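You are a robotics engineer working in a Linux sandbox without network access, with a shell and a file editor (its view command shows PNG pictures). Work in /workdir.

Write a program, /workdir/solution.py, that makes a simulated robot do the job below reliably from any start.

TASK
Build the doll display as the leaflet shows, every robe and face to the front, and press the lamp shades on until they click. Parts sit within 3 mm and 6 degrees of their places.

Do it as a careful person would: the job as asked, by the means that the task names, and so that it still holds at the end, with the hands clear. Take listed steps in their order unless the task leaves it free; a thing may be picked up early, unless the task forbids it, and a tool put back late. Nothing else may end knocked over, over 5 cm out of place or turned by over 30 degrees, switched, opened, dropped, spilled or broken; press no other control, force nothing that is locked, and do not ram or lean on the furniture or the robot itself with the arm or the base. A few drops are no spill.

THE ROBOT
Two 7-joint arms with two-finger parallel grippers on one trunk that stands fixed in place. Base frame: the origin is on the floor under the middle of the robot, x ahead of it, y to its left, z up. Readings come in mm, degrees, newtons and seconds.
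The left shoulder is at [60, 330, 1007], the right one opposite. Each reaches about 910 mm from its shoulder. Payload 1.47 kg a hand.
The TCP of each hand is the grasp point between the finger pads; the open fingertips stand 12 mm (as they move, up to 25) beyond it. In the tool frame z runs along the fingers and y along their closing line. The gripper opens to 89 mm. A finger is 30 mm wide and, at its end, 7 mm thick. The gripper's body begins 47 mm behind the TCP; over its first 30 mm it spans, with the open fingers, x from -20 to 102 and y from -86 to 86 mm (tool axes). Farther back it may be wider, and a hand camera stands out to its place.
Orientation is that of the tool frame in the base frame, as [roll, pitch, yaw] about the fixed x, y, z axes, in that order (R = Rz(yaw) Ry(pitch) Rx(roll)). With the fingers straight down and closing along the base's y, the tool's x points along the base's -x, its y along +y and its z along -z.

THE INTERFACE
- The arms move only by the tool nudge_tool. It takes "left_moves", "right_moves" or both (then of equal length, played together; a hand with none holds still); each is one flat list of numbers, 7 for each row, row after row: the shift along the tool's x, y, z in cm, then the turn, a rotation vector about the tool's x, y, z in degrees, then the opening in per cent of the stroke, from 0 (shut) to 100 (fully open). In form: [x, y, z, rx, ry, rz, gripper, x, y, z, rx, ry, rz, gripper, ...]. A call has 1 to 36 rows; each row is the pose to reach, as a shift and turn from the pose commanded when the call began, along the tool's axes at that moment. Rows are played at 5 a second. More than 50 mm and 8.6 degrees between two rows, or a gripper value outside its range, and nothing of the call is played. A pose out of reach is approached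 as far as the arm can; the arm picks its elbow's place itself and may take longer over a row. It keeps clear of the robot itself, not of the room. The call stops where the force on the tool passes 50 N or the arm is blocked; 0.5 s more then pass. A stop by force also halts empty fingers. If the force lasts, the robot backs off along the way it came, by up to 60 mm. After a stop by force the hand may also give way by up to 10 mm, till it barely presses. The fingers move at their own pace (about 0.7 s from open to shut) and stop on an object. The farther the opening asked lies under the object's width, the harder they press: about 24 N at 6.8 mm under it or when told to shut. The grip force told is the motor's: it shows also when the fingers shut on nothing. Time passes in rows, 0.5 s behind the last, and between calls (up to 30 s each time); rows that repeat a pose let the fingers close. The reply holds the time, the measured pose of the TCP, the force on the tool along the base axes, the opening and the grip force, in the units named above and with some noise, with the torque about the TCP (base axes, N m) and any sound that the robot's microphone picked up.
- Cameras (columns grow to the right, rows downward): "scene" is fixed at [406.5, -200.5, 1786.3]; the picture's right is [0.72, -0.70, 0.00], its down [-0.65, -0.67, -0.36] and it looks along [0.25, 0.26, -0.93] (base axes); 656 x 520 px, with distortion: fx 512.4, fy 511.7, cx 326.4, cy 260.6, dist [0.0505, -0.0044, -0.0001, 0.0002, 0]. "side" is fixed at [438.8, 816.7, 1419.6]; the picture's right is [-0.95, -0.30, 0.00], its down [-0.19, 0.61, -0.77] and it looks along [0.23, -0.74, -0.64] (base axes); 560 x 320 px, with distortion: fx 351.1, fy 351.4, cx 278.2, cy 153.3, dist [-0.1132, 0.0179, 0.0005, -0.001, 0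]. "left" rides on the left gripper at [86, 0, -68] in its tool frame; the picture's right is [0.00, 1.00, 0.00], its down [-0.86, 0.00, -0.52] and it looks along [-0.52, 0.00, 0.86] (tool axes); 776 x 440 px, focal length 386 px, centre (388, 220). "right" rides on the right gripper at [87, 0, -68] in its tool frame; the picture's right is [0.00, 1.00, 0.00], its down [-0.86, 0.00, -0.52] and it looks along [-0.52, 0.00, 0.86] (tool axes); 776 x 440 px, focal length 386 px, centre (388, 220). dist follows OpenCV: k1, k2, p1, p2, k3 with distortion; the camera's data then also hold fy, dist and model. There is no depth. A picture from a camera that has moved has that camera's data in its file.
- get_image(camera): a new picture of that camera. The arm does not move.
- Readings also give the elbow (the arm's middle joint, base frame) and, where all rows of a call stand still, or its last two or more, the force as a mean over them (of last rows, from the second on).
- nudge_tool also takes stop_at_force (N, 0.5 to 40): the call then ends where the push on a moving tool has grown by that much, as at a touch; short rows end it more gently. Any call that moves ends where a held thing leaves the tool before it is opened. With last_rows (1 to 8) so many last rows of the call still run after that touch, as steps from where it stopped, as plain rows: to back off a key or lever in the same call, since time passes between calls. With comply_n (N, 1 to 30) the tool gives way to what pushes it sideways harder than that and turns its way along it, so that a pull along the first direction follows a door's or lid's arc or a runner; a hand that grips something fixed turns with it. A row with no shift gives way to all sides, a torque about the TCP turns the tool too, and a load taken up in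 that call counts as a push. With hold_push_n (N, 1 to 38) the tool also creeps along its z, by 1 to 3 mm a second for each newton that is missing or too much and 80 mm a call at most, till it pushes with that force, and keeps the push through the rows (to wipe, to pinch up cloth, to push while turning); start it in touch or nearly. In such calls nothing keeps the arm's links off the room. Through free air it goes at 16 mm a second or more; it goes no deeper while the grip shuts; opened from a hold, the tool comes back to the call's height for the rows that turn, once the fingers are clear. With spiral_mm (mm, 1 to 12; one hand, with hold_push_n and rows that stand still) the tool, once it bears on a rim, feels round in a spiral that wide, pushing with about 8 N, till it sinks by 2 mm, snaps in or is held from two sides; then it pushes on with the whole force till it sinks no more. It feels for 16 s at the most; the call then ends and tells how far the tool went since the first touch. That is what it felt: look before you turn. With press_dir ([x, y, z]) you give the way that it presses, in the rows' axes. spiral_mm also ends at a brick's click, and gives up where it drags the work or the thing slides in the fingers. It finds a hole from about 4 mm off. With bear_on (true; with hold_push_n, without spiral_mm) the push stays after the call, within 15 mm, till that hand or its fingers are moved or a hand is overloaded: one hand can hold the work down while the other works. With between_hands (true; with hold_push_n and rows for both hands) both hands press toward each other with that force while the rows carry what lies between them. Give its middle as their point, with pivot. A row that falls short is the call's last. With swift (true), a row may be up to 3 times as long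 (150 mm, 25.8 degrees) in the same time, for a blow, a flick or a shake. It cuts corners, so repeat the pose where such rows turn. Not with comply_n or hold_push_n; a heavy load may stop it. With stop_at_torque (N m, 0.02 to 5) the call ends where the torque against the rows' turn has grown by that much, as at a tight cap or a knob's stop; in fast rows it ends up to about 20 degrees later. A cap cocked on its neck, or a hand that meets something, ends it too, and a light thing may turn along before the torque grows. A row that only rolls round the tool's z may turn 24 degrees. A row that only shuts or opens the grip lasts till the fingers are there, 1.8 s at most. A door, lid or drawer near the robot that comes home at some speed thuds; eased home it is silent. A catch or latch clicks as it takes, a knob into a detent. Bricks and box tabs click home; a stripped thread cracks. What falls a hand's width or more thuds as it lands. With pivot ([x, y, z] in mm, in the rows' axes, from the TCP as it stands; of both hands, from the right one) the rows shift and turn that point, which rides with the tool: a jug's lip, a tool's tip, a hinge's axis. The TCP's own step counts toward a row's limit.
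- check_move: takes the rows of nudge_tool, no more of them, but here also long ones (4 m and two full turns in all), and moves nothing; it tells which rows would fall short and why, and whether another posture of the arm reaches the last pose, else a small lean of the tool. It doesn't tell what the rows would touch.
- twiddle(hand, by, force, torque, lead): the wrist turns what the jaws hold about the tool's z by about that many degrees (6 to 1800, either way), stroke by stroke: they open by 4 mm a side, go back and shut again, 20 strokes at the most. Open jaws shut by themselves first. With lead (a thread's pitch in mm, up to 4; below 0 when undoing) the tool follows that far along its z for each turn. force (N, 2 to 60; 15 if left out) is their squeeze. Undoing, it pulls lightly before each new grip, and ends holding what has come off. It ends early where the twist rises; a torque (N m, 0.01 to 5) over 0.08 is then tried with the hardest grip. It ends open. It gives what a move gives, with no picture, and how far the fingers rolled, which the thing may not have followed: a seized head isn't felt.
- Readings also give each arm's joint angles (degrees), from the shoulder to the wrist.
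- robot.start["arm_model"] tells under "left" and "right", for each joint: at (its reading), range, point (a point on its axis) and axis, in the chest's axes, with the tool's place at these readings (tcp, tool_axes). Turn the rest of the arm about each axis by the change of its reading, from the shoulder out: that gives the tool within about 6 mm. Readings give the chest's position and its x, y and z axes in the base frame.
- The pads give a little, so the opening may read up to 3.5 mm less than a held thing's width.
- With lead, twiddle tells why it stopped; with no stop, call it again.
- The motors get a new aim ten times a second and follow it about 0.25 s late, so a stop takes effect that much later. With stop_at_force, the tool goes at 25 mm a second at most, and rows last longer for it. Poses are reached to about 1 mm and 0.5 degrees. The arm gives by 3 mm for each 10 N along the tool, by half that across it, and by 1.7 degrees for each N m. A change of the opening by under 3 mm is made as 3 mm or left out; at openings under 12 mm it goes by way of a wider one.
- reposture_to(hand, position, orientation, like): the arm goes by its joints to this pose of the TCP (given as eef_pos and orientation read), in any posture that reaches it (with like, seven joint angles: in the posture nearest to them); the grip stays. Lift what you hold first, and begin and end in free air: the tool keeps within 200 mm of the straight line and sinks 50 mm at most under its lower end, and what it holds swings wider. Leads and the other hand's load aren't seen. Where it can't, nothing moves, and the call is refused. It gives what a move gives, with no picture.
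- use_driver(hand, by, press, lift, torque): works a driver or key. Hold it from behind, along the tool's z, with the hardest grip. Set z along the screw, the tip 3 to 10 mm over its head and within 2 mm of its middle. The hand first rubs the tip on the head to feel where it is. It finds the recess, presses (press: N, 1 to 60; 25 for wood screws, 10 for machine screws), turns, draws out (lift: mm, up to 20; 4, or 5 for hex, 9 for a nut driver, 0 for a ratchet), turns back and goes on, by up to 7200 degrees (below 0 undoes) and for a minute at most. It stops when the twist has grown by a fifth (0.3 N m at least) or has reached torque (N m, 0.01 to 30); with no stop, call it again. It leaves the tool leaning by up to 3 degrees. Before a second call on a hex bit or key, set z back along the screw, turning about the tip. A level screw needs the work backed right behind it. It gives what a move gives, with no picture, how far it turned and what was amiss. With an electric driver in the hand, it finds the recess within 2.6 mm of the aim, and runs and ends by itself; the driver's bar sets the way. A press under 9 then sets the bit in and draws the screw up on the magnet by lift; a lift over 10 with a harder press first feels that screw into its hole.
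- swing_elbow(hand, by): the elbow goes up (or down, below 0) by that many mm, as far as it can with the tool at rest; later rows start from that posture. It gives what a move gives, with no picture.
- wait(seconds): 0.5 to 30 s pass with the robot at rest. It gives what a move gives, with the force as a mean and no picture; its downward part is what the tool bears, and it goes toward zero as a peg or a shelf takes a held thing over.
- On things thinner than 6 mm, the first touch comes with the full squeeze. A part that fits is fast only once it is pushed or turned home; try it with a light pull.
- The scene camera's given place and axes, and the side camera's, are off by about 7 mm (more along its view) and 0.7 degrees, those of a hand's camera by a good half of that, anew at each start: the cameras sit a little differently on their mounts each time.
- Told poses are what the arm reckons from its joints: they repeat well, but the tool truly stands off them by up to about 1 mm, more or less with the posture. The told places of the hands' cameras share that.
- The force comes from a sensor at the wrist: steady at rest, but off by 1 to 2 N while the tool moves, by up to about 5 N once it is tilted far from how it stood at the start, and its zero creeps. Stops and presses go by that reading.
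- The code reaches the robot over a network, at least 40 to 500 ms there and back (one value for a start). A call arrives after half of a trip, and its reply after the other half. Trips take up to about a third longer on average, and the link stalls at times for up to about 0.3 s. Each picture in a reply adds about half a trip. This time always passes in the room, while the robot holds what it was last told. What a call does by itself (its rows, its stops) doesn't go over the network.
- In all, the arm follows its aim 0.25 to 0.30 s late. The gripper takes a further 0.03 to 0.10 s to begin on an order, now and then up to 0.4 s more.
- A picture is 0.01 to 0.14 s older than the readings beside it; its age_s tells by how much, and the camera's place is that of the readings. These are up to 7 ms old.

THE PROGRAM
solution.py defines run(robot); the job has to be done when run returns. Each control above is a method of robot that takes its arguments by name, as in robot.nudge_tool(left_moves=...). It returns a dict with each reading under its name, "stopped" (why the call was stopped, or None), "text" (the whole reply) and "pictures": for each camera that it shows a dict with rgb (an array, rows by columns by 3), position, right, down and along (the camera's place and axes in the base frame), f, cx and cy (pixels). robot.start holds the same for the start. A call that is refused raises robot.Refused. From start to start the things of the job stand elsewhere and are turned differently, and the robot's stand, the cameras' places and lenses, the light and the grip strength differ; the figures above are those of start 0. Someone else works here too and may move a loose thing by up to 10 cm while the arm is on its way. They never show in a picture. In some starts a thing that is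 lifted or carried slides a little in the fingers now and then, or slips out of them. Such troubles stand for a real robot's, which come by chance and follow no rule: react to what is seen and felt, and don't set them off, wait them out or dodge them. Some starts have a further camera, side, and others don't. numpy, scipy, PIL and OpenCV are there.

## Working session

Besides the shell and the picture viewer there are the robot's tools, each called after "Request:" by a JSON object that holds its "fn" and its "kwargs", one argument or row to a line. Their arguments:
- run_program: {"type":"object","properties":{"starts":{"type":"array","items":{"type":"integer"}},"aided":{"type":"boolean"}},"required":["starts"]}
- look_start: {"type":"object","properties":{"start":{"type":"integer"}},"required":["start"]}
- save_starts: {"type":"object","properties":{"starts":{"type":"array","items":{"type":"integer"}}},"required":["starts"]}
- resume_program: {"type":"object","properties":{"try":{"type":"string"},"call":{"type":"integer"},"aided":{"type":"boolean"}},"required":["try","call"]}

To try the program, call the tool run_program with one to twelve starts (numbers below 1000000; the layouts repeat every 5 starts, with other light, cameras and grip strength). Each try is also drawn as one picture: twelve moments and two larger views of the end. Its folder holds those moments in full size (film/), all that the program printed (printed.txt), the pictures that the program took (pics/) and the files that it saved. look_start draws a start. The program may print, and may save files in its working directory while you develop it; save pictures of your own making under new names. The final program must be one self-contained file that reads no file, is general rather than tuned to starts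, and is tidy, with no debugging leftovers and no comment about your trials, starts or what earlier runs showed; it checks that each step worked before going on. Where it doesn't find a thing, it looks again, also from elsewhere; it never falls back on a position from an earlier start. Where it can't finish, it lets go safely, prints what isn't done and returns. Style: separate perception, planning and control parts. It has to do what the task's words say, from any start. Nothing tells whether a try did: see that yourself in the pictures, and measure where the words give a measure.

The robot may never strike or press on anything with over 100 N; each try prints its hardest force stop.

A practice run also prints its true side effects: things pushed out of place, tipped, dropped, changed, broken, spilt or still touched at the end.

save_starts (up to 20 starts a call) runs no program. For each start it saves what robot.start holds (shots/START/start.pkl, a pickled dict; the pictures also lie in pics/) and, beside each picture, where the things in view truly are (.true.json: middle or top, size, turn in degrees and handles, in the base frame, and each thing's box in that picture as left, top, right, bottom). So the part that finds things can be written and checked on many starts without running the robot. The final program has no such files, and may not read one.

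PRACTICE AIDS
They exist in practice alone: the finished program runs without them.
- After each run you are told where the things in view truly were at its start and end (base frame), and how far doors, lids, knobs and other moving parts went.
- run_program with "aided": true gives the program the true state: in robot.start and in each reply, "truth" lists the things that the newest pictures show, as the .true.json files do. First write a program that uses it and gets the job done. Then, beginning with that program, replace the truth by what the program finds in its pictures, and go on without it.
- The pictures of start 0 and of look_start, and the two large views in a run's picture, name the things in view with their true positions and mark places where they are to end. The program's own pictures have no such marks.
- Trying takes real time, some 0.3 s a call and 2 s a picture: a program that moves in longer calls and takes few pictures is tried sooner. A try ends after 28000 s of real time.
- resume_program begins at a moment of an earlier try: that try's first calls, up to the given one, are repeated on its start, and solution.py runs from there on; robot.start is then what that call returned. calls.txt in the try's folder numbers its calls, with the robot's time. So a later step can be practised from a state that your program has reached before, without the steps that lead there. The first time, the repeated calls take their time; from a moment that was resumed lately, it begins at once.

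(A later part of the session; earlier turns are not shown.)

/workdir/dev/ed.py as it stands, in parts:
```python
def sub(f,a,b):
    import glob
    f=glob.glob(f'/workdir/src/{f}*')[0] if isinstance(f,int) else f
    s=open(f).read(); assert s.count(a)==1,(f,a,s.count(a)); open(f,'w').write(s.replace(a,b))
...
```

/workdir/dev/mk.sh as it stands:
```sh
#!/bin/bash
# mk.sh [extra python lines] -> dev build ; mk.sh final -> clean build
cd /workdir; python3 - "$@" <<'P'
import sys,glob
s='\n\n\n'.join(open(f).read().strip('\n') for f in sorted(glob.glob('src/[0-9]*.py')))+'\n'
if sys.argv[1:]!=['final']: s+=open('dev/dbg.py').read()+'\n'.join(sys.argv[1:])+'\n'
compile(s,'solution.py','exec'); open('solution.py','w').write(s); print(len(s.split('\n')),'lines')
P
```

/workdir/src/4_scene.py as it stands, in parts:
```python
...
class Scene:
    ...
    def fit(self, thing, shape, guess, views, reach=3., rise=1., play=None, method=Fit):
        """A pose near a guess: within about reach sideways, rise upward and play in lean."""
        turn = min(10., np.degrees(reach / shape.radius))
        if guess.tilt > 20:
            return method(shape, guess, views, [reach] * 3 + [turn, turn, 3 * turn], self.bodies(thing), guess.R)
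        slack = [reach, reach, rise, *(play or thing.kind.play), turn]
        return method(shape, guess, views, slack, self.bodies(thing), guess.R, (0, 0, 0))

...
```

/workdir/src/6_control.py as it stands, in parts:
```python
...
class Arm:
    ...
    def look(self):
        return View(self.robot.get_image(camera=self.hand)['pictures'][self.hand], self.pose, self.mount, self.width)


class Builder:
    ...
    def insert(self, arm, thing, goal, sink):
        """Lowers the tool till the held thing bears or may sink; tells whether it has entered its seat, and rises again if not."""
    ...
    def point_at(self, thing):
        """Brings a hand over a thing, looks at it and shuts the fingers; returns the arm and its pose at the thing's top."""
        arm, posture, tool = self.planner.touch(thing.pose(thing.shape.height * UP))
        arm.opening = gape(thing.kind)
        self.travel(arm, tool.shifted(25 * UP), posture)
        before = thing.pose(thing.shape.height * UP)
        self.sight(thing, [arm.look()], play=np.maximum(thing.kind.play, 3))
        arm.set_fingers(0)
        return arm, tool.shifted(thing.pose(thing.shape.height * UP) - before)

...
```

```bash
cd /workdir && cat src/4_scene.py src/5_plan.py
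```

```text
class Thing:
    """A thing in the room. Its pose is kept relative to its base: a thing that bears it, an arm, or None for the floor."""

    def __init__(self, name, kind, holder=None, support=None, seat=None):
        self.name, self.kind, self.shape = name, kind, kind.shape
        self.holder, self.support, self.seat = holder, support, seat
        self.base, self.local, self.seated, self.clicked = None, None, False, False

    @property
    def known(self):
        return self.local is not None and (not isinstance(self.base, Thing) or self.base.known)

    @property
    def held(self):
        return self.base is not None and not isinstance(self.base, Thing)

    @property
    def pose(self):
        return self.local if self.base is None else self.base.pose @ self.local

    @property
    def root(self):
        return self.base.root if isinstance(self.base, Thing) else self

    @property
    def home(self):
        """Where the leaflet wants it. It faces halfway between its support's front and the display's."""
        base, front = self.support.pose, self.support.root.pose.yaw
        return Pose.upright(base(self.seat), front + wrap(base.yaw - front) / 2 * (self.support.kind.symmetry == 1))

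    @property
    def turn(self):
        """How far it is turned from the leaflet's way."""
        return 0 if self.kind.symmetry == SPINS else wrap(self.pose.yaw - self.home.yaw, 360 / self.kind.symmetry)

    @property
    def entered(self):
        """Whether it sticks in its seat, all the way or not."""
        if not self.known or self.base is not self.support:
            return False
        off = self.local.p - self.seat
        return np.hypot(*off[:2]) < 3 and off[2] < self.kind.entry - 3 and self.pose.tilt < 10

    def put(self, pose, base):
        self.base, self.local, self.seated = base, pose if base is None else base.pose.inverse() @ pose, False

    def seat_near(self, pose):
        """The nearest place at which it could stand properly on its base."""
        if self.base is None:
            return np.array([*pose.p[:2], TABLE])
        seats = [self.seat] if self.base is self.support else [hole.p for hole in self.base.kind.holes]
        return min(self.base.pose(seats), key=lambda seat: np.linalg.norm(seat - pose.p))

    def seen_at(self, pose):
        """Takes a measured pose. If it stands properly its height is known, and what bears it must have moved along."""
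        self.put(pose, self.base)
        if self.held or pose.tilt > 3 + max(self.kind.play):
            return
        off = pose.p - self.seat_near(pose)
        if abs(off[2]) > 3.5 or np.hypot(*off[:2]) > 8:
            return
        pose = Pose(pose.p, pose.R) if max(self.kind.play) > 1 else Pose.upright(pose.p, pose.yaw)
        if self.base:
            period = 360 / self.kind.symmetry
            turn = wrap(pose.yaw - self.base.pose.yaw, period)
            if self.base is self.support:
                pose = pose @ Pose.upright((0, 0, 0), self.base.pose.yaw + turn - pose.yaw)
            root = self.root
            root.local = root.local.shifted(off * (1, 1, 0)).turned(turn * (self.kind is STEP) * UP, pose.p)
        self.put(pose.shifted(-off[2] * UP), self.base)
        self.seated = True

    def rests_on(self, other):
        return isinstance(self.base, Thing) and (self.base is other or self.base.rests_on(other))


class Scene:
    """Where the things are, as far as the pictures have shown."""
    SURE = 0.6  # the share of its edges that a thing has to show

    def __init__(self):
        self.things = {name: Thing(name, kind) for name, kind in FIXTURES.items()}
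        holes = {name: iter(kind.holes) for name, kind in FIXTURES.items()}
        for name, kind, holder, support, seat in LEAFLET:
            thing = self.things[name] = Thing(name, kind, self.things.get(holder), self.things[support], seat)
            if holder:
                thing.base, thing.local = thing.holder, next(holes[holder])
        self.dais, self.parts = self.things['dais'], [self.things[name] for name, *_ in LEAFLET]

    def bodies(self, without=None, bearing=True):
        """The shapes and poses of the known things at rest, less one of them and, unless bearing, what it bears."""
        return [(thing.shape, thing.pose) for thing in self.things.values()
                if thing.known and not thing.root.held and thing is not without and (bearing or not thing.rests_on(without))]

    def held_by(self, arm):
        return next((thing for thing in self.parts if thing.base is arm), None)

    def load(self, thing, pose=Pose()):
        """A thing's shape and those of all that it bears, each with its pose."""
        return [(thing.shape, pose)] + [body for other in self.things.values() if other.base is thing and other.local
                                        for body in self.load(other, pose @ other.local)]

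    @staticmethod
    def best_views(shape, pose, views, count=4):
        """The nearest views that have a shape at this pose in sight."""
        middle = pose(shape.centre)
        views = [view for view in views if view.shows(middle, -0.7 * shape.radius if shape.radius > 45 else 5)]
        return sorted(views, key=lambda view: np.linalg.norm(view.camera.p - middle))[:count]

    def fit(self, thing, shape, guess, views, reach=3., rise=1., play=None, method=Fit):
        """A pose near a guess: within about reach sideways, rise upward and play in lean."""
        turn = min(10., np.degrees(reach / shape.radius))
        if guess.tilt > 20:
            return method(shape, guess, views, [reach] * 3 + [turn, turn, 3 * turn], self.bodies(thing), guess.R)
        slack = [reach, reach, rise, *(play or thing.kind.play), turn]
        return method(shape, guess, views, slack, self.bodies(thing), guess.R, (0, 0, 0))

    def accept(self, thing, fit):
        sure = fit.score > self.SURE and fit.count >= 20
        if sure:
            thing.seen_at(fit.pose)
        return sure

    def track(self, thing, views, **slack):
        """Corrects a thing's pose by the views; tells whether they show it there."""
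        return self.accept(thing, self.fit(thing, thing.shape, thing.pose, views, method=simplest_fit, **slack))

    def track_held(self, thing, view):
        """The same for a thing in the fingers."""
        pivot = thing.pose.inverse()(view.tool.p + 8 * view.tool.R[:, 2]) * UP
        lean = 4 if thing.shape.radius < 45 else 1
        slack = [3, 1, 3, lean, 1.5 * lean, lean]
        return self.accept(thing, simplest_fit(thing.shape, thing.pose, [view], slack, (), view.tool.R, pivot))

    def respin(self, thing, views):
        """Finds out anew which way a small thing faces."""
        if thing.shape.marks and thing.shape.radius < 45:
            thing.seen_at(best_spin(thing.shape, thing.pose, views, self.bodies(thing)))

    def merit(self, thing, shape, pose, reach, views):
        """How well the views agree with a shape near a guess (0 to 1), and the pose at which they do."""
        views = self.best_views(shape, pose, views)
        if not views:
            return 0, pose
        pose = self.fit(thing, shape, pose, views, reach).pose
        if shape.marks and shape.radius < 45:
            pose = best_spin(shape, pose, views[:3], self.bodies(thing))
        fit = self.fit(thing, shape, pose, views, reach / 3)
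        return fit.score * min(1., fit.count / 30), fit.pose

    def guesses(self, thing, shape, last, views):
        """Groups of (pose, base) at which a thing may be, each with how far it may be off; the likelier groups first."""
        if last:
            yield [last], 2.5
        known, rough = self.bodies(thing), 4 + shape.radius / 15
        if thing.holder and thing.holder.known:
            taken = [other.pose.p for other in self.parts if other.known and other.base is thing.holder]
            holes = [thing.holder.pose @ hole for hole in thing.holder.kind.holes]
            yield [(hole, thing.holder) for hole in holes if all(np.linalg.norm(p - hole.p) > 15 for p in taken)], 2.5
        if not thing.holder:
            turns = (0, 180) if thing.support is None else (0,)
            yield [(pose @ Pose.upright((0, 0, 0), turn), None) for pose in propose(shape, views, known, TABLE, False) for turn in turns], rough
        if thing.support:
            yield [(pose, None) for pose in propose(shape, views, known, TABLE, True)], rough

    def find(self, thing, views):
        """Looks for a thing where it was, then all over the views; tells whether it was found."""
        load = self.load(thing)
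        shape = assembly(load) if len(load) > 1 else thing.shape
        last, thing.local = (thing.pose, thing.base) if thing.known else None, None
        found = [(self.SURE, None, None)]
        for group, reach in self.guesses(thing, shape, last, views):
            found += [(*self.merit(thing, shape, pose, reach, views), base) for pose, base in group]
            merit, pose, base = max(found, key=lambda entry: entry[0])
            if merit > 0.7:
                break
        if pose:
            thing.base = base
            thing.seen_at(pose)
        elif last:
            thing.put(*last)
        return pose is not None
# ------------------------------------------------------------------------------------------------ planning

OPEN = 88.8
CRUISE = TABLE + 250  # a hand at this height is clear of all things


class Chain:
    """Kinematics of one arm, from the model that the robot tells."""
    REACH = 644
    EASE = np.array([0.15, 0.15, 0.7, 0.0, 1.0, 0.1, 0.25])
    SEED = np.radians([0, 20, 0, 110, 0, 30, 0])

    def __init__(self, start, hand):
        model = start['arm_model'][hand]
        chest, axes = np.array(start['chest position']), np.array(start['chest axes']).T
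        self.at = np.radians(model['at'])
        self.points = np.array(model['point']) @ axes.T + chest
        self.axes = unit(np.array(model['axis']) @ axes.T)
        self.tool = Pose(axes @ np.array(model['tcp']) + chest,
                         Rotation.from_matrix(axes @ np.array(model['tool_axes']).T).as_matrix())
        self.low, self.high = np.radians(model['range']).T
        self.low[3] = np.radians(28)
        self.cross = [np.cross(np.eye(3), axis) for axis in self.axes]

    def forward(self, q):
        """The tool's pose, and each joint's point and axis, at joint angles q (radians)."""
        R, t, points, axes = np.eye(3), np.zeros(3), [], []
        for point, axis, cross, angle in zip(self.points, self.axes, self.cross, q - self.at):
            points.append(R @ point + t)
            axes.append(R @ axis)
            turn = np.eye(3) + np.sin(angle) * cross + (1 - np.cos(angle)) * cross @ cross
            R, t = R @ turn, R @ (point - turn @ point) + t
        return Pose(t, R) @ self.tool, np.array(points), np.array(axes)

    def linearise(self, q, goal):
        """By how much the tool misses a goal (a degree counts as 5 mm), and how the joints move it."""
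        tool, points, axes = self.forward(q)
        return np.r_[goal.p - tool.p, 5 * tool.turn_to(goal)], np.r_[np.cross(axes, tool.p - points).T, np.degrees(5) * axes.T]

    def agility(self, q):
        """How readily the tool moves in its most sluggish direction, in mm for a radian."""
        return np.linalg.svd(self.linearise(q, self.tool)[1], compute_uv=False)[-1]

    def strain(self, q):
        """Residuals that grow with an awkward posture, and their slopes."""
        margin = np.radians([25, 20, 25, 14, 25, 20, 25])
        over = np.maximum(q - self.high + margin, 0) + np.minimum(q - self.low - margin, 0)
        return np.r_[self.EASE * q, 6 * over], np.r_[np.diag(self.EASE), np.diag(6. * (over != 0))]

    def stretch(self, p, R):
        """The least distance from the shoulder to the wrist that tool poses allow."""
        x, y, z = np.einsum('...ji,...j->i...', R, self.points[0] - p)
        return np.hypot(np.hypot(x, y) - 76, z + 247)

    def solve(self, goal):
        """The least awkward posture for a tool pose, or None."""
        if self.stretch(goal.p, goal.R) > self.REACH:
            return None
        q = self.SEED
        for _ in range(50):
            miss, slopes = self.linearise(q, goal)
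            strain, bend = self.strain(q)
            damping = (0.3 + 2 * np.linalg.norm(miss)) * np.eye(7)
            step = np.linalg.solve(slopes.T @ slopes + bend.T @ bend + damping, slopes.T @ miss - bend.T @ strain)
            size = np.abs(step).max()
            q = np.clip(q + step * min(1, 0.25 / size), self.low, self.high)
            if size < 2e-3:
                break
        return q if np.linalg.norm(miss) < 1 else None

    def follow(self, q, goal):
        """The posture in which the arm arrives when rows lead its tool straight to a goal; None if it doesn't."""
        if q is None:
            return None
        start = self.forward(q)[0]
        steps = int(np.linalg.norm(self.linearise(q, goal)[0]) / 20) + 2
        for share in np.minimum(np.arange(1, steps + 3) / steps, 1):
            miss, slopes = self.linearise(q, start.toward(goal, share))
            q = q + slopes.T @ np.linalg.solve(slopes @ slopes.T + 4 * np.eye(6), miss)
            if np.any(q < self.low) or np.any(q > self.high - 0.1):
                return None
        return q if np.linalg.norm(miss) < 1 else None


class Terrain:
    """How high the things stand, as maps that leave more and more room round them."""
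    CELL, CORNER, SIZE = 1.5, np.array([330, -720]), np.array([440, 980])
    MARGINS = (0, 1, 2, 4, 8)  # cells

    def __init__(self, bodies):
        heights = np.full(self.SIZE, TABLE, np.float32)
        for shape, pose in bodies:
            for solid in shape.solids:
                patch = tuple(slice(along.min() - 1, along.max() + 2) for along in self.cells(pose(solid.points)))
                x, y = np.mgrid[patch] * self.CELL + self.CORNER[:, None, None]
                enter, leave = solid.crossing(pose.inverse()(np.dstack([x, y, 0 * x])), pose.R[2], 0.75)
                heights[patch] = np.maximum(heights[patch], np.where(enter < leave, leave - 0.75, 0))
        self.maps = [cv2.dilate(heights, cv2.getStructuringElement(cv2.MORPH_ELLIPSE, (2 * m + 1,) * 2)) for m in self.MARGINS]

    def cells(self, points):
        cells = np.clip(np.rint((points[..., :2] - self.CORNER) / self.CELL).astype(np.int32), 1, self.SIZE - 2)
        return cells[..., 0], cells[..., 1]

    def room(self, clouds):
        """How many of the margins each cloud of points keeps. Its lowest points may come close to what is under them."""
        cells, z = self.cells(clouds), clouds[..., 2]
        allowance = 0.3 + 0.4 * (z - z.min(-1, keepdims=True))
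        return sum(np.all(z - np.minimum(allowance, 0.3 + margin * self.CELL) > heights[cells], axis=-1)
                   for margin, heights in zip(self.MARGINS, self.maps))

    def lift(self, clouds):
        """How far each cloud of points has to rise to be well clear."""
        return np.max(self.maps[-1][self.cells(clouds)] + 12 - clouds[..., 2], axis=-1)


def gape(kind):
    """The opening at which the fingers come to a thing and leave it."""
    return min(OPEN, kind.girth + 9)


@lru_cache(None)
def grips_for(kind):
    """The tool's poses in a thing's frame, at spin zero."""
    return [Pose(height * UP, leaning(0, tilt)) @ Pose((corner * (inset - 15), 0, inset + 1 - fingertip(kind.width)))
            for height, corner, inset in kind.bites for tilt in range(-45, 70, 5)]


@dataclass
class Transfer:
    """An arm, its posture and its tool's pose in the thing's frame as it grips; where the thing is let go, and how far it then sinks."""
    arm: object
    posture: np.ndarray
    grip: Pose
    base: object
    local: Pose
    sink: float

    @property
    def target(self):
        return self.local if self.base is None else self.base.pose @ self.local


class Planner:
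    """Chooses grips, resting places and ways through the air."""
    ROOM_MERIT = np.array([-np.inf, 0, 3, 5, 6, 6.5])

    def __init__(self, scene, arms):
        self.scene, self.arms = scene, arms

    def rate(self, kind, pose, grips, terrain):
        """How well each arm could hold a thing at a pose, by arm, spin and grip."""
        spins = pose.R @ rotation('xyz', 0, 0, np.arange(SPINS) * 360 / SPINS)
        R = spins[:, None] @ np.array([grip.R for grip in grips])
        p = pose.p + np.array([grip.p for grip in grips]) @ spins.transpose(0, 2, 1)
        stretch = np.array([arm.chain.stretch(p, R) for arm in self.arms])
        tilt, heading = np.degrees(np.arcsin(R[..., 2, 0].clip(-1, 1))), np.arctan2(R[..., 0, 1], -R[..., 1, 1])
        merit = -np.abs(tilt - kind.tilt) / 8 - heading ** 2 / 2 - np.maximum(stretch - 590, 0) / 15
        merit[(stretch > Chain.REACH - 4) | (np.abs(R[..., 2, 1]) > 0.3)] = -np.inf
        usable = np.isfinite(merit).any(0)
        cloud = np.r_[hand_cloud(gape(kind)), hand_cloud(kind.width, False)]
        if usable.any():
            clouds = cloud @ R[usable].transpose(0, 2, 1).astype(np.float32) + p[usable, None].astype(np.float32)
            merit[:, usable] += self.ROOM_MERIT[terrain.room(clouds)]
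        return merit

    @staticmethod
    def clear(chain, q, terrain):
        """Whether the wrist and the forearm keep off the things."""
        _, points, axes = chain.forward(q)
        back = axes[4] * np.sign(axes[4] @ (points[3] - points[5]))
        centres = points[5] + np.arange(0, 250, 30)[:, None] * back
        return terrain.room((centres[:, None] + 55 * FACINGS).reshape(-1, 3)) > 1

    def posture(self, chain, start, end, terrain):
        """The posture at one tool pose from which the arm gets on best to another, with a cost; (inf, None) without any."""
        first, last = chain.solve(start), chain.solve(end)
        if first is None or last is None or not (self.clear(chain, first, terrain) and self.clear(chain, last, terrain)):
            return np.inf, None
        options = [(6, first)]
        for pair in (first, chain.follow(first, end)), (chain.follow(last, start), last):
            if all(q is not None and self.clear(chain, q, terrain) for q in pair):
                options.append((max(0, 65 - min(map(chain.agility, pair))) / 8, pair[0]))
        return min(options, key=lambda option: option[0])

    def destinations(self, thing, terrain):
        """Groups of places for a thing, as (base, pose, cost of each turn about its axis): its home, then places to regrip it.

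        Between two leaves there is no room for the fingers. So a leaf may go half way in, leaning forward, and sink the rest.
        """
        turns, kind, home = np.abs(wrap(np.arange(SPINS), SPINS)), thing.kind, thing.home
        right = np.arange(SPINS) % (SPINS // kind.symmetry) == 0
        yield [(thing.support, home, np.where(right, 0, np.inf))]
        if kind is LEAF:
            yield [(thing.support, home @ Pose((0.3, 0, 7), rotation('xyz', 0, -lean, 0)), np.where(right, lean, np.inf)) for lean in (3, 4, 5)]
        places = [] if kind.keyed else [(thing.support, home, 0.5 * turns)]
        if thing.holder:
            taken = [other.pose.p for other in self.scene.parts if other.known and other is not thing]
            for hole in (thing.holder.pose @ hole for hole in thing.holder.kind.holes):
                if all(np.linalg.norm(p - hole.p) > 15 for p in taken):
                    costs = np.where(right, 0, np.inf) if kind.keyed else 0.5 * turns
                    places.append((thing.holder, Pose.upright(hole.p, hole.yaw if kind.keyed else home.yaw), costs))
        else:
            spots = [Pose.upright((x, y, TABLE), home.yaw) for x in range(560, 760, 30) for y in range(-420, 520, 30)]
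            footprint = np.r_[thing.shape.spots[0], thing.shape.spots[0] + 25 * thing.shape.spots[1]] * (1, 1, 0) + 12.5 * UP
            spots = [spot for spot in spots if terrain.lift(spot(footprint)) < 0]
            spots.sort(key=lambda spot: np.hypot(2 * (spot.p[0] - 580), spot.p[1] - (home.p[1] + thing.pose.p[1]) / 2))
            places += [(None, spot, 0.5 * turns) for spot in spots[:9:3]]
        yield places

    def transfer(self, thing):
        """The best way to bring a thing home or, where that can't be done in one go, nearer to it; None if there is none."""
        kind, terrain = thing.kind, Terrain(self.scene.bodies(thing, bearing=False))
        grips = [thing.local.inverse()] if thing.held else grips_for(kind)
        if thing.held:
            take = np.full((len(self.arms), SPINS, 1), -np.inf)
            take[self.arms.index(thing.base), 0] = 0
        else:
            take = self.rate(kind, thing.pose, grips, terrain)
            every, first, cost = kind.sides
            take[:, np.arange(SPINS) % every != first] -= cost
            take -= 2.5 * np.repeat(np.arange(len(kind.bites)), len(grips) // len(kind.bites))
        for places in filter(None, self.destinations(thing, terrain)):
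            gives = [self.rate(kind, pose, grips, terrain) for _, pose, _ in places]
            merit = np.array([[take + np.roll(give, -turn, axis=1) - cost for turn, cost in enumerate(costs)]
                              for give, (_, _, costs) in zip(gives, places)])
            best, found = -np.inf, None
            for index in np.argsort(-merit, axis=None)[:40]:
                if merit.flat[index] <= best:
                    break
                place, turn, arm, spin, grip = np.unravel_index(index, merit.shape)
                (base, pose, _), arm = places[place], self.arms[arm]
                grip = Pose.upright((0, 0, 0), spin * 360 / SPINS) @ grips[grip]
                target = pose @ Pose.upright((0, 0, 0), turn * 360 / SPINS)
                cost, posture = self.posture(arm.chain, (target if thing.held else thing.pose) @ grip, target @ grip, terrain)
                if merit.flat[index] - cost > best:
                    best = merit.flat[index] - cost
                    sink = target.p[2] - thing.home.p[2] if base is thing.support else 0
                    found = Transfer(arm, posture, grip, base, base.pose.inverse() @ target if base else target, sink)
            if found:
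                return found
        return None

    def touch(self, point):
        """An arm, its posture and the tool's pose at which the lower corner of the shut fingers lies at a point."""
        terrain, tips, R = Terrain(self.scene.bodies()), hand_cloud(0, False), leaning(self.scene.dais.pose.yaw, 45)
        tool = Pose(point - R @ (tips[np.argmin(tips @ R[2])] * (1, 0, 1)), R)
        options = [(arm, *self.posture(arm.chain, tool.shifted(30 * UP), tool, terrain)) for arm in self.arms]
        arm, _, posture = min(options, key=lambda option: option[1] + np.linalg.norm(option[0].pose.p - point) / 100)
        return arm, posture, tool

    def routes(self, arm, goal):
        """Ways over the things to a tool pose, or to as near above it as is clear; low and short ways first."""
        held = self.scene.held_by(arm)
        terrain, cloud = Terrain(self.scene.bodies()), hand_cloud(round(arm.width))
        if held:
            cloud = np.concatenate([cloud] + [pose(points) for shape, pose in self.scene.load(held, held.local)
                                              for points in (shape.points[::3], shape.spots[0])])
        start, routes = arm.pose, []
        detours = [(x, y) for x in (580, 650) for y in range(-250, 450, 130)] if held else []
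        for via in [(start.p[:2] + goal.p[:2]) / 2] + detours:
            corners = np.array([start.p[:2], via, goal.p[:2]])
            along = np.r_[0, np.cumsum(np.linalg.norm(np.diff(corners, axis=0), axis=1) + 1e-3)]
            shares = np.linspace(0, 1, 2 + int(max(along[-1] / 22, np.linalg.norm(start.turn_to(goal)) / 5)))
            poses = [start.toward(goal, share) for share in shares]
            for pose, share in zip(poses, shares):
                pose.p[:2] = [np.interp(share * along[-1], along, coordinate) for coordinate in corners.T]
            z = maximum_filter1d([pose.p[2] + terrain.lift(pose(cloud)) for pose in poses], 3)
            z[0], z[-1] = max(z[0], start.p[2]), max(z[-1], goal.p[2])
            z = np.maximum(np.minimum(np.maximum.accumulate(z), np.maximum.accumulate(z[::-1])[::-1]), np.linspace(z[0], z[-1], len(z)))
            routes.append((z.mean() + 0.15 * along[-1], [Pose((*pose.p[:2], height), pose.R) for pose, height in zip(poses, z)]))
        return [route for _, route in sorted(routes, key=lambda entry: entry[0])[:3]]

    def aloft(self, arm, pose, spare=15):
        """A tool pose over the given one that is clear of everything and leaves some of the reach to spare."""
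        held = self.scene.held_by(arm)
        pose = Pose((*pose.p[:2], max(pose.p[2], CRUISE + (held.shape.height if held else 0))), pose.R)
        for _ in range(30):
            if arm.chain.stretch(pose.p, pose.R) > Chain.REACH - spare:
                pose = pose.shifted(10 * unit((arm.chain.points[0] - pose.p) * (1, 1, 0)))
        return pose
```

```bash
cd /workdir && cat dev/dbg.py dev/lg.sh dev/ed.py && dev/mk.sh
```

```text
# ======================= dev hooks =======================
import pickle, time, traceback, sys, os
np.set_printoptions(precision=1,suppress=True,linewidth=200)
_LOG=open('log.txt','w',buffering=1); _T0=time.time(); _ST=dict(n=0,t=0,calls=0,truth=None)
def log(*a): print('[%4d %4.0f c%d]'%(time.time()-_T0,_ST['t'],_ST['calls']),*a,file=_LOG)
_print=print
def print(*a,**k):
    _print(*a,**k)
    if 'file' not in k: log('PRINT',*a)
def ht(R): return '(%d,%d)'%(round(np.degrees(np.arctan2(R[0,1],-R[1,1]))),round(np.degrees(np.arcsin(R[2,0]))))
def eul(R): return Rotation.from_matrix(R).as_euler('xyz',degrees=True)
class Spy:
    def __init__(s,r): s.r=r; s.start=r.start; s.Refused=r.Refused
    def __getattr__(s,n):
        def f(**k):
            _ST['calls']+=1
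            try: r=getattr(s.r,n)(**k)
            except s.Refused as e: log('REFUSED',n,str(e)[:150]); raise
            _ST['t']=r.get('time',_ST['t'])
            if n=='get_image': _ST['truth']=r.get('truth')
            o={a:b for a,b in k.items() if not a.endswith('moves')}
            if n=='check_move' and 'every row is in reach' not in r['text']: log('   check:',r['text'][:300].replace('\n',' | '))
            if n=='reposture_to' and _ST['b'].scene.held_by(_ST['b'].arms[k['hand']=='right']): log('   SWING WITH LOAD')
            if n=='reposture_to' and VERBOSE: log('   repo',np.array(r[k['hand']+'_eef_pos']),np.array(k['like']).astype(int),np.array(r[k['hand']+'_joint angles']).astype(int))
            if n=='nudge_tool':
                h='left' if 'left_moves' in k else 'right'
                extra=[l.replace('the force on the tool changed by as much as was asked','FORCE').replace('; the commanded pose is now the measured one','') for l in r['text'].split('\n') if not l.startswith(('left_','right_','time','chest','truth')) and 'joints allow' not in l]
                if 'press_dir' in o: o.pop('press_dir')
                if 'hold_push_n' in o or o.get('stop_at_force',0) not in (0,3,15) or r['stopped'] or VERBOSE: log('   nudge',h[0],len(k[h+'_moves'])//7,o,np.array(r[h+'_eef_pos']),'F',np.array(r[h+'_contact_force']),np.array(r[h+'_joint angles']).astype(int) if VERBOSE else '','w%.1f'%r[h+'_width'],' | '.join(extra)[:330])
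                elif any('ound' in l for l in extra): log('   sound',extra)
            return r
        return f
VERBOSE=False
def _wrap(cls,name,after):
    old=getattr(cls,name)
    def new(*a,**k):
        r=old(*a,**k); after(r,*a,**k); return r
    setattr(cls,name,new)
def _looked(v,arm):
    _ST['n']+=1; v.n=_ST['n']; v.picture['n']=v.n
    sc=_ST['b'].scene
    st={n:(t.pose.p,t.pose.R,getattr(t.base,'name',getattr(t.base,'hand',None))) for n,t in sc.things.items() if t.known}
    pickle.dump(dict(pic=v.picture,tool=(v.tool.p,v.tool.R),mount=(arm.mount.p,arm.mount.R),w=v.width,hand=arm.hand,state=st,truth=_ST['truth']),open('v%03d.pkl'%v.n,'wb'))
    log('  look',v.n,arm.hand[0],arm.pose.p,ht(arm.pose.R),'w%.1f'%arm.width,'ag%d'%arm.chain.agility(arm.joints))
_wrap(Arm,'look',_looked)
def _true(thing,pose):
    T=_ST['truth']
    if isinstance(T,dict): T=T.get('things')
    if not T: return ''
    key={'hatted':'hatted','crowned':'crowned'}.get(thing.name.split()[0],thing.name.split()[-1])
    c=pose(thing.shape.centre); L=[t for t in T if key in t['name']]
    if not L: return ''
    t=min(L,key=lambda t:np.linalg.norm(np.array(t['centre'])-c))
    if np.linalg.norm(np.array(t['centre'])-c)>25: return ''
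    return 'TRUE d%s foot %g yaw %g tilt %g'%(np.array(t['centre'][:2])-c[:2],t['foot_top_z'][0],wrap(t['yaw']+90),t['tilt'])
_acc=Scene.accept
def _accept(s,thing,fit):
    before=thing.pose; r=_acc(s,thing,fit); d=before.inverse()@fit.pose
    ns=[v.picture.get('n') for _,v in fit.sights]
    log('  fit',thing.name,'held' if thing.held else '',ns,'OK' if r else 'FAIL','%.2f/%d'%(fit.score,fit.count),'d',fit.pose.p-before.p,eul(d.R),'at',fit.pose.p,eul(fit.pose.R),_true(thing,fit.pose))
    pickle.dump((thing.name,ns,fit.pose.p,fit.pose.R,fit.score),_FITS); _FITS.flush()
    return r
_FITS=open('fits.pkl','wb')
Scene.accept=_accept
_wrap(Scene,'find',lambda r,s,t,v:log('  find',t.name,r,*((t.pose.p,eul(t.pose.R)) if r else ())))
_wrap(Planner,'transfer',lambda r,s,t:(t.held and r and r.base is t.support and not r.sink>1) or log('  plan',t.name,*((r.arm.hand,ht((t.pose@r.grip).R),ht((r.target@r.grip).R),getattr(r.base,'name',None),r.target.p,round(r.target.yaw,1),'grip',r.grip.p,eul(r.grip.R)) if r else ['NONE'])))
_wrap(Builder,'withdraw',lambda r,s,a,t,**k:log('  PLACED',t.name,'seated',t.seated,'turn %.1f'%t.turn))
_wrap(Arm,'set_fingers',lambda r,a,o:log('   fingers',o,'w%.1f'%a.width,a.pose.p,'F',a.force))
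_wrap(Builder,'calibrate',lambda r,s,a:(pickle.dump((a.mount.p,a.mount.R),open('mount_%s.pkl'%a.hand,'wb')),log('  mount',a.mount.p,eul(a.mount.R))))
_ins=Builder.insert
def _insert(s,arm,thing,goal,sink):
    log('  insert',thing.name,'goal',goal.p)
    try: return _ins(s,arm,thing,goal,sink)
    finally: log('  inserted, tool-goal',arm.pose.p-goal.p,'F',arm.force)
Builder.insert=_insert
_fp=Builder.fit_part
def _fit_part(s,thing):
    if ONLY and not any(o in thing.name for o in ONLY): return True
    log('=====',thing.name); _save(s); return _fp(s,thing)
Builder.fit_part=_fit_part
ONLY=[]; RESUME=None
def _save(b):
    S=dict(things={n:(getattr(t.base,'name',getattr(t.base,'hand',None)),t.local and (t.local.p,t.local.R),{k:v for k,v in vars(t).items() if isinstance(v,(bool,int,np.bool_))}) for n,t in b.scene.things.items()},
           arms=[((a.mount.p,a.mount.R),a.opening) for a in b.arms],start=_ST['start'])
    pickle.dump(S,open('state_c%d.pkl'%_ST['calls'],'wb'))
def _load(spy):
    import glob
    S=pickle.load(open(glob.glob('/workdir/runs/%s*/state_c%d.pkl'%RESUME)[0],'rb')); now=spy.start; spy.start=_ST['start']=S['start']
    b=Builder(spy); _ST['calls']=RESUME[1]; now=spy.r.wait(seconds=.5); _ST['calls']+=1
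    for a,(m,o) in zip(b.arms,S['arms']):
        a.note(now); a.mount=Pose(*m); a.opening=o; pickle.dump(m,open('mount_%s.pkl'%a.hand,'wb'))
    for n,(base,loc,v) in S['things'].items():
        t=b.scene.things[n]; t.base={**b.scene.things,'left':b.arms[0],'right':b.arms[1]}.get(base); t.local=loc and Pose(*loc); vars(t).update(v)
    b.begin=lambda:None
    return b
MAIN=lambda b:b.build()
def run(robot):
    _ST['start']=robot.start
    b=_ST['b']=_load(Spy(robot)) if RESUME else Builder(Spy(robot))
    try: MAIN(b)
    except Exception: print(traceback.format_exc()[-900:])
    log('END')
#!/bin/bash
# lg.sh run from-pattern [n] [exclude-regex]
sed -n "/$2/,\$p" runs/$1*/log.txt | grep -Ev "${4:-XXXX}" | head -${3:-60} | sed -E 's/^\[ *[0-9]+ +[0-9]+ (c[0-9]+)\] */\1 /; s/  +/ /g; s/\[ /[/g; s/ \]/]/g; s/stopped in row/row/; s/ \((left|right) hand\)//' | sed -E 's/; the commanded pose now lies.*got//; s/stop_at_force/saf/' | cut -c1-${W:-200}
def sub(f,a,b):
    import glob
    f=glob.glob(f'/workdir/src/{f}*')[0] if isinstance(f,int) else f
    s=open(f).read(); assert s.count(a)==1,(f,a,s.count(a)); open(f,'w').write(s.replace(a,b))
def span(f,a,b,new):
    import glob
    f=glob.glob(f'/workdir/src/{f}*')[0] if isinstance(f,int) else f
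    s=open(f).read(); assert s.count(a)==1,(f,a,s.count(a)); i=s.index(a); j=s.index(b,i) if b else len(s); open(f,'w').write(s[:i]+new+s[j:])
1697 lines
```

Request:
{"fn": "run_program", "kwargs": {
  "starts": [1],
  "aided": true
}}

```text
start 1: the program ran to its end; ended at 177 s after 117 calls; force stops 0; side effects: none; picture: runs/023_start1/film.png
truly, at the start (base frame, mm): black dais middle [729.0, 48.0, 755.0], turned -88.0 degrees; red step middle [563.0, 41.0, 765.0], turned -97.0 degrees; gold screen leaf middle [702.0, 354.0, 823.0], turned 4.0 degrees; gold screen leaf middle [705.0, 309.0, 823.0], turned 4.0 degrees; gold screen leaf middle [709.0, 256.0, 823.0], turned 4.0 degrees; blue doll body middle [822.0, -155.0, 763.0], turned -72.0 degrees; tall-hatted doll head middle [694.0, -243.0, 779.0], turned -94.0 degrees; purple doll body middle [614.0, -245.0, 763.0], turned -119.0 degrees; crowned doll head middle [691.0, -187.0, 773.0], turned -76.0 degrees; pink doll body middle [814.0, -265.0, 760.0], turned -77.0 degrees; bare doll head middle [748.0, -268.0, 771.0], turned -103.0 degrees; yellow doll body middle [558.0, -162.0, 760.0], turned -117.0 degrees; bare doll head middle [741.0, -156.0, 771.0], turned -67.0 degrees; green doll body middle [624.0, -327.0, 760.0], turned -97.0 degrees; bare doll head middle [745.0, -212.0, 771.0], turned -85.0 degrees; black lamp stem middle [568.0, 281.0, 785.0], turned -109.0 degrees
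truly, at the end (base frame, mm): black dais middle [730.0, 49.0, 755.0], turned -88.0 degrees; red step middle [756.0, 50.0, 785.0], turned -88.0 degrees; gold screen leaf middle [702.0, 355.0, 823.0], turned 4.0 degrees; gold screen leaf middle [705.0, 310.0, 823.0], turned 4.0 degrees; gold screen leaf middle [710.0, 254.0, 823.0], turned 4.0 degrees; blue doll body middle [822.0, -155.0, 763.0], turned -72.0 degrees; tall-hatted doll head middle [694.0, -243.0, 779.0], turned -94.0 degrees; purple doll body middle [614.0, -245.0, 763.0], turned -119.0 degrees; crowned doll head middle [691.0, -187.0, 773.0], turned -76.0 degrees; pink doll body middle [814.0, -265.0, 760.0], turned -77.0 degrees; bare doll head middle [748.0, -268.0, 771.0], turned -103.0 degrees; yellow doll body middle [558.0, -162.0, 760.0], turned -117.0 degrees; bare doll head middle [741.0, -156.0, 771.0], turned -67.0 degrees; green doll body middle [624.0, -327.0, 760.0], turned -97.0 degrees; bare doll head middle [745.0, -212.0, 771.0], turned -85.0 degrees; black lamp stem middle [568.0, 281.0, 785.0], turned -109.0 degrees
**k); return r
  File "solution.py", line 1499, in withdraw
    self.sight(thing, [arm.look()], rise=rise, play=np.maximum(thing.kind.play, 3))
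    ~~~~~~~~~~^^^^^^^^^^^^^^^^^^^^^^^^^^^^^^^^^^^^^^^^^^^^^^^^^^^^^^^^^^^^^^^^^^^^^
  File "solution.py", line 1399, in sight
    if not self.scene.track(thing, views, **slack):
           ~~~~~~~~~~~~~~~~^^^^^^^^^^^^^^^^^^^^^^^
  File "solution.py", line 894, in track
    return self.accept(thing, self.fit(thing, thing.shape, thing.pose, views, method=simplest_fit, **slack))
                              ~~~~~~~~^^^^^^^^^^^^^^^^^^^^^^^^^^^^^^^^^^^^^^^^^^^^^^^^^^^^^^^^^^^^^^^^^^^^^
  File "solution.py", line 883, in fit
    slack = [reach, reach, rise, *(play or thing.kind.play), turn]
                                   ^^^^^^^^^^^^^^^^^^^^^^^
ValueError: The truth value of an array with more than one element is ambiguous. Use a.any() or a.all()
```

```bash
cd /workdir && cat src/2_kit.py
```

```text
# ------------------------------------------------------------------------------------------------ the kit

TABLE = 740.
SPINS = 40  # steps in which a turn about a thing's axis is planned


def peg(radius, z, at, tone=unit([0, 1, 0.3])):
    return lathe([(radius, z), (radius, z + 8), (radius - 0.9, z + 11)], 'wood', tone, at, 16)


def dais_shape():
    solids = [box((-80, 80), (-150, 150), (1, 19.6), 'black', DARK), box((-76, -12), (-95, 95), (19, 20.1), 'red', None)]
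    solids += [peg(3.85, 19.7, (-46, y)) for y in (-60, 0, 60)] + [peg(4.9, 20, (26, y), LIGHT) for y in (-75, 75)]
    marks = [frame((-76, -12), (-95, 95), 20.1, RED)]
    marks += [frame((64.9, 71.1), (y - 43.2, y + 43.2), 19.6, DARK) for y in (-90, 0, 90)]
    marks += [frame((-59.45, -32.55), (y - 13.45, y + 13.45), 19.6, ANY) for y in (-122, 122)]
    return Shape(solids, marks)


def step_shape():
    return Shape([box((-27.8, 27.8), (-134.8, 134.8), (0.5, 39.8), 'red', RED)] + [peg(3.7, 39.8, (0, y)) for y in (-42, 42)],
                 [Mark(ring(4.5, 39.8, (0, y), 16), UP, DARK) for y in (-110, 110)])


def body_shape(paint, radius, height, top, collar):
    """A dome with a hole on top; collar gives the latitude and the spread of each of the robe's V-shaped edges."""
    waist, rise = height / 4, 0.75 * height
    profile = [(0.92 * radius, 0), (0.97 * radius, 0.04 * height), (0.992 * radius, 0.12 * height)]
    profile += arc(radius, waist, 1.025 * rise, 0, int(np.degrees(np.arccos(4.2 / radius))))
    marks = [motif(radius, waist, rise, [(0, low), (wide, 70), (wide - 4.5, 77)], side * unit([0, 1, 1]))
             for (low, wide), side in zip(collar, (1, -1, 1))]

    def white(points):
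        longitude = np.degrees(np.abs(np.arctan2(points[:, 1], -points[:, 0])))
        latitude = np.degrees(np.arcsin(np.clip((points[:, 2] - waist) / rise, -1, 1)))
        low, wide = collar[0]
        return (longitude < wide * np.minimum(1, (latitude - low) / (70 - low))) | ((longitude < 22) & (np.abs(latitude + 5) < 13))

    return Shape([lathe(profile, paint)], marks + [Mark(ring(4.15, top, count=20), UP, DARK)], white)


def head_shape(headgear, marks):
    hairline = [(0, -70), (45, -58), (70, -32), (75.6, -10), (72.1, 6), (62, 24), (40, 40.8), (20, 47), (0, 49.5)]

    def white(points):
        radius = np.hypot(points[:, 0], points[:, 1])
        longitude, latitude = np.degrees([np.arctan2(points[:, 1], -points[:, 0]), np.arctan2(points[:, 2] - 27, radius)])
        return (np.hypot(longitude / 74, (latitude + 11) / 59.5) < 1) & (radius > 4.5)

    return Shape([lathe(arc(12.6, 27, 12.6), 'black'), lathe([(2.6, 0), (4, 3), (4, 16)], 'wood', count=16), *headgear],
                 [motif(12.6, 27, 12.6, hairline, LIGHT), *marks], white)


def bare_head_shape():
    return head_shape([lathe(arc(4.7, 42, 4.7), 'black', DARK, count=16)], [Mark(ring(4.25, 44.5, count=20), UP, LIGHT)])


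def hatted_head_shape():
    return head_shape([lathe([(8, 38), (4.06, 47)], 'black', DARK, count=20), box((5.4, 7), (-3.15, 3.15), (41, 62.4), 'black', DARK)],
                      [Mark(ring(4.06, 47, count=24), UP, LIGHT), frame((5.4, 7), (-3.15, 3.15), 62.4, LIGHT)])


def crowned_head_shape():
    star = ring(1, 49.9, count=24)
    star[:, :2] *= np.resize([11.75, 10.25, 8.8, 10.25], 25)[:, None]
    return head_shape([lathe([(5, 39), (11.4, 49.9)], 'gold', None, count=6)], [Mark(star, UP, unit([1, 0.8, 0]))])


def stem_shape():
    return Shape([lathe([(2.8, 0), (4.2, 3), (4.2, 13)], 'black', count=16),
                  lathe([(11.85, 13), (11.85, 15.9), (5.5, 19)], 'black', DARK),
                  lathe([(5.5, 19), (5.5, 55)], 'black', count=24),
                  lathe([(5.5, 55), (9.87, 61.4), (9.87, 62.9)], 'black'),
                  lathe([(3.1, 62.9), (3.1, 69), (2.1, 72.8)], 'gold', None, count=16)], [Mark(ring(2.1, 72.8, count=16), UP, LIGHT)])


def shade_shape():
    profile = [(9.6, 0), (14, 4), (15.8, 8), (17.1, 12), (17.4, 16.5), (17.45, 21), (16.3, 25), (13.6, 29.5), (12.6, 33)]
    return Shape([lathe(profile, 'white'), lathe([(11.45, 33), (11.45, 35.2)], 'black')])


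def leaf_shape():
    panel = [(-39.2, 3.2), (39.2, 3.2), (39.2, 150.6), (-39.2, 150.6), (-39.2, 3.2)]
    marks = [Mark([(2.94 * side, y, z) for y, z in panel[::side]], [side, 0, 0], unit([1, 0.6, -0.6]), 0.03) for side in (-1, 1)]
    return Shape([box((-2.6, 2.6), (-42.5, 42.5), (0, 154.5), 'gold')], marks + [frame((-2.4, 2.4), (-42.1, 42.1), 155, ANY)])


def tree_shape(paint, tone):
    """A pot and a crown, on which the blossoms or fruits lie in a golden spiral."""
    turns = rotation('ZY', 107 - 137.5 * np.arange(20), np.degrees(np.arccos(0.91 - 0.0435 * np.arange(20))))
    marks = [Mark(turn[:, 2] * [19.9, 19.9, 22.1] + 46 * UP + ring(2.2, 0, count=10) @ turn.T, turn[:, 2], unit(tone))
             for turn in turns]
    return Shape([box((-13, 13), (-13, 13), (0, 21.3), 'wood'), lathe([(2.5, 21.3), (2.5, 34)], 'black', count=12),
                  lathe([(2.5, 31), (16.7, 38.2)] + arc(18.45, 46.2, 22.45, 0), paint)], marks)


def block_shape(x, y, height):
    return Shape([box((-x, x), (-y, y), (0, height), 'wood')], [frame((-x, x), (-y, y), height, LIGHT)])


@dataclass(frozen=True, eq=False)
class Kind:
    """What is known of a sort of thing."""
    shape: Shape
    symmetry: int = 1          # so many turns about its axis serve alike
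    width: float = 0           # between the pads
    girth: float = 0           # what the open fingers have to pass
    bites: tuple = ()          # best first: height on its axis, corner of the pad (1: the camera's side), distance from the pad's edges
    sides: tuple = (1, 0, 0)   # every nth of the hand's spins suits its sides, from which on, and what any other costs
    tilt: float = 45           # the hand's lean that shows it best
    entry: float = 0           # how far it slides into or onto its seat
    keyed: bool = False        # whether its seat takes it only when turned right
    play: tuple = (0.1, 0.1)   # how far it may lean where it stands, about its x and y
    holes: tuple = ()          # of a holder: where things stand in it


def body_kind(paint, large):
    if large:
        shape = body_shape(paint, 25.9, 47, 46.35, [(35.9, 49.5), (47.6, 31.5), (53, 22.6)])
        return Kind(shape, width=50.5, girth=52, bites=((11.75, -1, 6.7),), entry=11)
    shape = body_shape(paint, 21.9, 40, 39, [(29.8, 57), (43.1, 36.5), (49.8, 26.2)])
    return Kind(shape, width=43, girth=44, bites=((10, -1, 5.5),), entry=11)


def head_kind(shape):
    return Kind(shape, width=24.5, girth=26, bites=((27, -1, 6),), sides=(5, 0, 4), entry=15)


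def tree_kind(paint, tone):
    return Kind(tree_shape(paint, tone), 4, 37.2, 42, ((46, -1, 12),), tilt=40, entry=8, keyed=True)


BARE_HEAD = head_kind(bare_head_shape())
STEP = Kind(step_shape(), 2, 56, 58, ((24, -1, 12),), (20, 10, np.inf), entry=11, keyed=True)
STEM = Kind(stem_shape(), SPINS, 12, 24, ((40, 1, 5),), tilt=28, entry=13)
SHADE = Kind(shade_shape(), SPINS, 34.4, 35, ((18.5, -1, 10),), entry=9.5)
LEAF = Kind(leaf_shape(), 2, 85.5, 86, ((143, -1, 7), (147, -1, 5), (149, -1, 4)), (20, 0, np.inf), 30, 14, True, (0.5, 4))

# The things that parts stand on or in; they stay where they are. A holder's holes come in the order in which it is packed.
FIXTURES = {
    'dais': Kind(dais_shape()),
    'rack': Kind(block_shape(52.5, 68.6, 22), holes=tuple(
        Pose((0, y, 6), rotation('xyz', 0, lean, 90)) for y, lean in ((-38.6, -3), (51.1, 3), (6.1, 3)))),
    'head block': Kind(block_shape(45, 75, 24), holes=tuple(
        Pose((x, y, 8.4)) for x, y in ((-26, -28), (-26, 28), (26, 56), (26, 0), (26, -56)))),
    'stem block': Kind(block_shape(25, 55, 22), holes=(Pose((0, -28, 9)), Pose((0, 28, 9)))),
}

# The leaflet's steps in their order: the part, its kind, its holder, what it goes on, and where.
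LEAFLET = [
    ('step', STEP, None, 'dais', (26, 0, 20)),
    ('blue body', body_kind('blue', True), None, 'step', (0, 42, 40)),
    ('purple body', body_kind('purple', True), None, 'step', (0, -42, 40)),
    ('hatted head', head_kind(hatted_head_shape()), 'head block', 'blue body', (0, 0, 31)),
    ('crowned head', head_kind(crowned_head_shape()), 'head block', 'purple body', (0, 0, 31)),
    ('right stem', STEM, 'stem block', 'step', (0, -110, 27)),
    ('left stem', STEM, 'stem block', 'step', (0, 110, 27)),
    ('left shade', SHADE, None, 'left stem', (0, 0, 63)),
    ('right shade', SHADE, None, 'right stem', (0, 0, 63)),
    ('right leaf', LEAF, 'rack', 'dais', (68, -90, 6)),
    ('left leaf', LEAF, 'rack', 'dais', (68, 90, 6)),
    ('middle leaf', LEAF, 'rack', 'dais', (68, 0, 6)),
    ('pink body', body_kind('pink', False), None, 'dais', (-46, 60, 20)),
    ('yellow body', body_kind('yellow', False), None, 'dais', (-46, 0, 20)),
    ('green body', body_kind('green', False), None, 'dais', (-46, -60, 20)),
    ('left bare head', BARE_HEAD, 'head block', 'pink body', (0, 0, 24)),
    ('middle bare head', BARE_HEAD, 'head block', 'yellow body', (0, 0, 24)),
    ('right bare head', BARE_HEAD, 'head block', 'green body', (0, 0, 24)),
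    ('green tree', tree_kind('green', (1, 0, -0.3)), None, 'dais', (-46, 122, 12)),
    ('pink tree', tree_kind('pink', (0, 1, 0.7)), None, 'dais', (-46, -122, 12)),
]


# ------------------------------------------------------------------------------------------------ the hand

def fingertip(width):
    """How far beyond the TCP the fingers end at an opening."""
    return np.sqrt(55 ** 2 - (width / 2 - 8.93) ** 2) - 29.76


def slab(half, y, root, end, round_off):
    """A layer of a finger, with rounded corners at its end."""
    corner = [(half - round_off * (1 - np.cos(a)), end - round_off * (1 - np.sin(a))) for a in np.radians([0, 30, 60, 90])]
    return Solid([(side * x, face, z) for x, z in corner + [(half, root)] for side in (-1, 1) for face in y], 'black', DARK)


@lru_cache(200)
def fingers_shape(width):
    """Both fingers in the tool frame: pad, plate, bar and knuckle."""
    tip, solids = fingertip(width), []
    for side in (-1, 1):
        def layer(inner, outer):
            return side * (width / 2 + inner), side * (width / 2 + outer)
        solids += [slab(14.7, layer(0, 1.8), tip - 40, tip - 0.9, 2.8), slab(15.85, layer(1.8, 6.9), tip - 38, tip, 3.2),
                   slab(7.7, layer(6.9, 13.9), tip - 40, tip - 8.5, 4), box((-19, 19), layer(2, 24), (tip - 56, tip - 35), 'black', None)]
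    return Shape(solids)


@lru_cache(200)
def hand_cloud(width, whole=True):
    """Points all over the whole hand, or only its fingers, in the tool frame."""
    def tapered(*levels):
        return Solid([(i * x, j * y, z) for x, y, z in levels for i in (-1, 1) for j in (-1, 1)])
    fingers = fingers_shape(width).solids
    bulk = [tapered((20, width / 2 + 25, fingertip(width) - 45), (22, width / 2 + 44, -62), (22, width / 2 + 44, -76)),
            tapered((23, 54, -45), (40, 46, -150)), box((-56, -30), (-18, 18), (-119, -79)),
            box((20, 109), (-17, 17), (-100, -63)), lathe([(44, -150), (44, -280)], count=12)] if whole else []
    return np.concatenate([solid.points for solid in fingers + bulk] + [solid.surface(6)[0] for solid in fingers]
                          + [solid.surface(14)[0] for solid in bulk]).astype(np.float32)


def leaning(heading, tilt):
    """The hand's rotation with its fingers tilted from straight down toward a heading, the camera on the upper side."""
    return rotation('ZY', heading, -np.asarray(tilt)) @ np.diag([1., -1, -1])
```

```bash
cd /workdir && python3 - <<'P'
import sys; sys.path.insert(0,'dev')
from ed import *
sub(4,"def fit(self, thing, shape, guess, views, reach=3., rise=1., play=None, method=Fit):","def fit(self, thing, shape, guess, views, reach=3., rise=1., lean=0., method=Fit):")
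sub(4,"rise upward and play in lean.","rise upward and lean in degrees.")
sub(4,"*(play or thing.kind.play), turn]","*np.maximum(thing.kind.play, lean), turn]")
sub(6,"rise=rise, play=np.maximum(thing.kind.play, 3))","rise=rise, lean=3)")
sub(6,"[arm.look()], play=np.maximum(thing.kind.play, 3))","[arm.look()], lean=3)")
P
dev/mk.sh
```

```text
1697 lines
```

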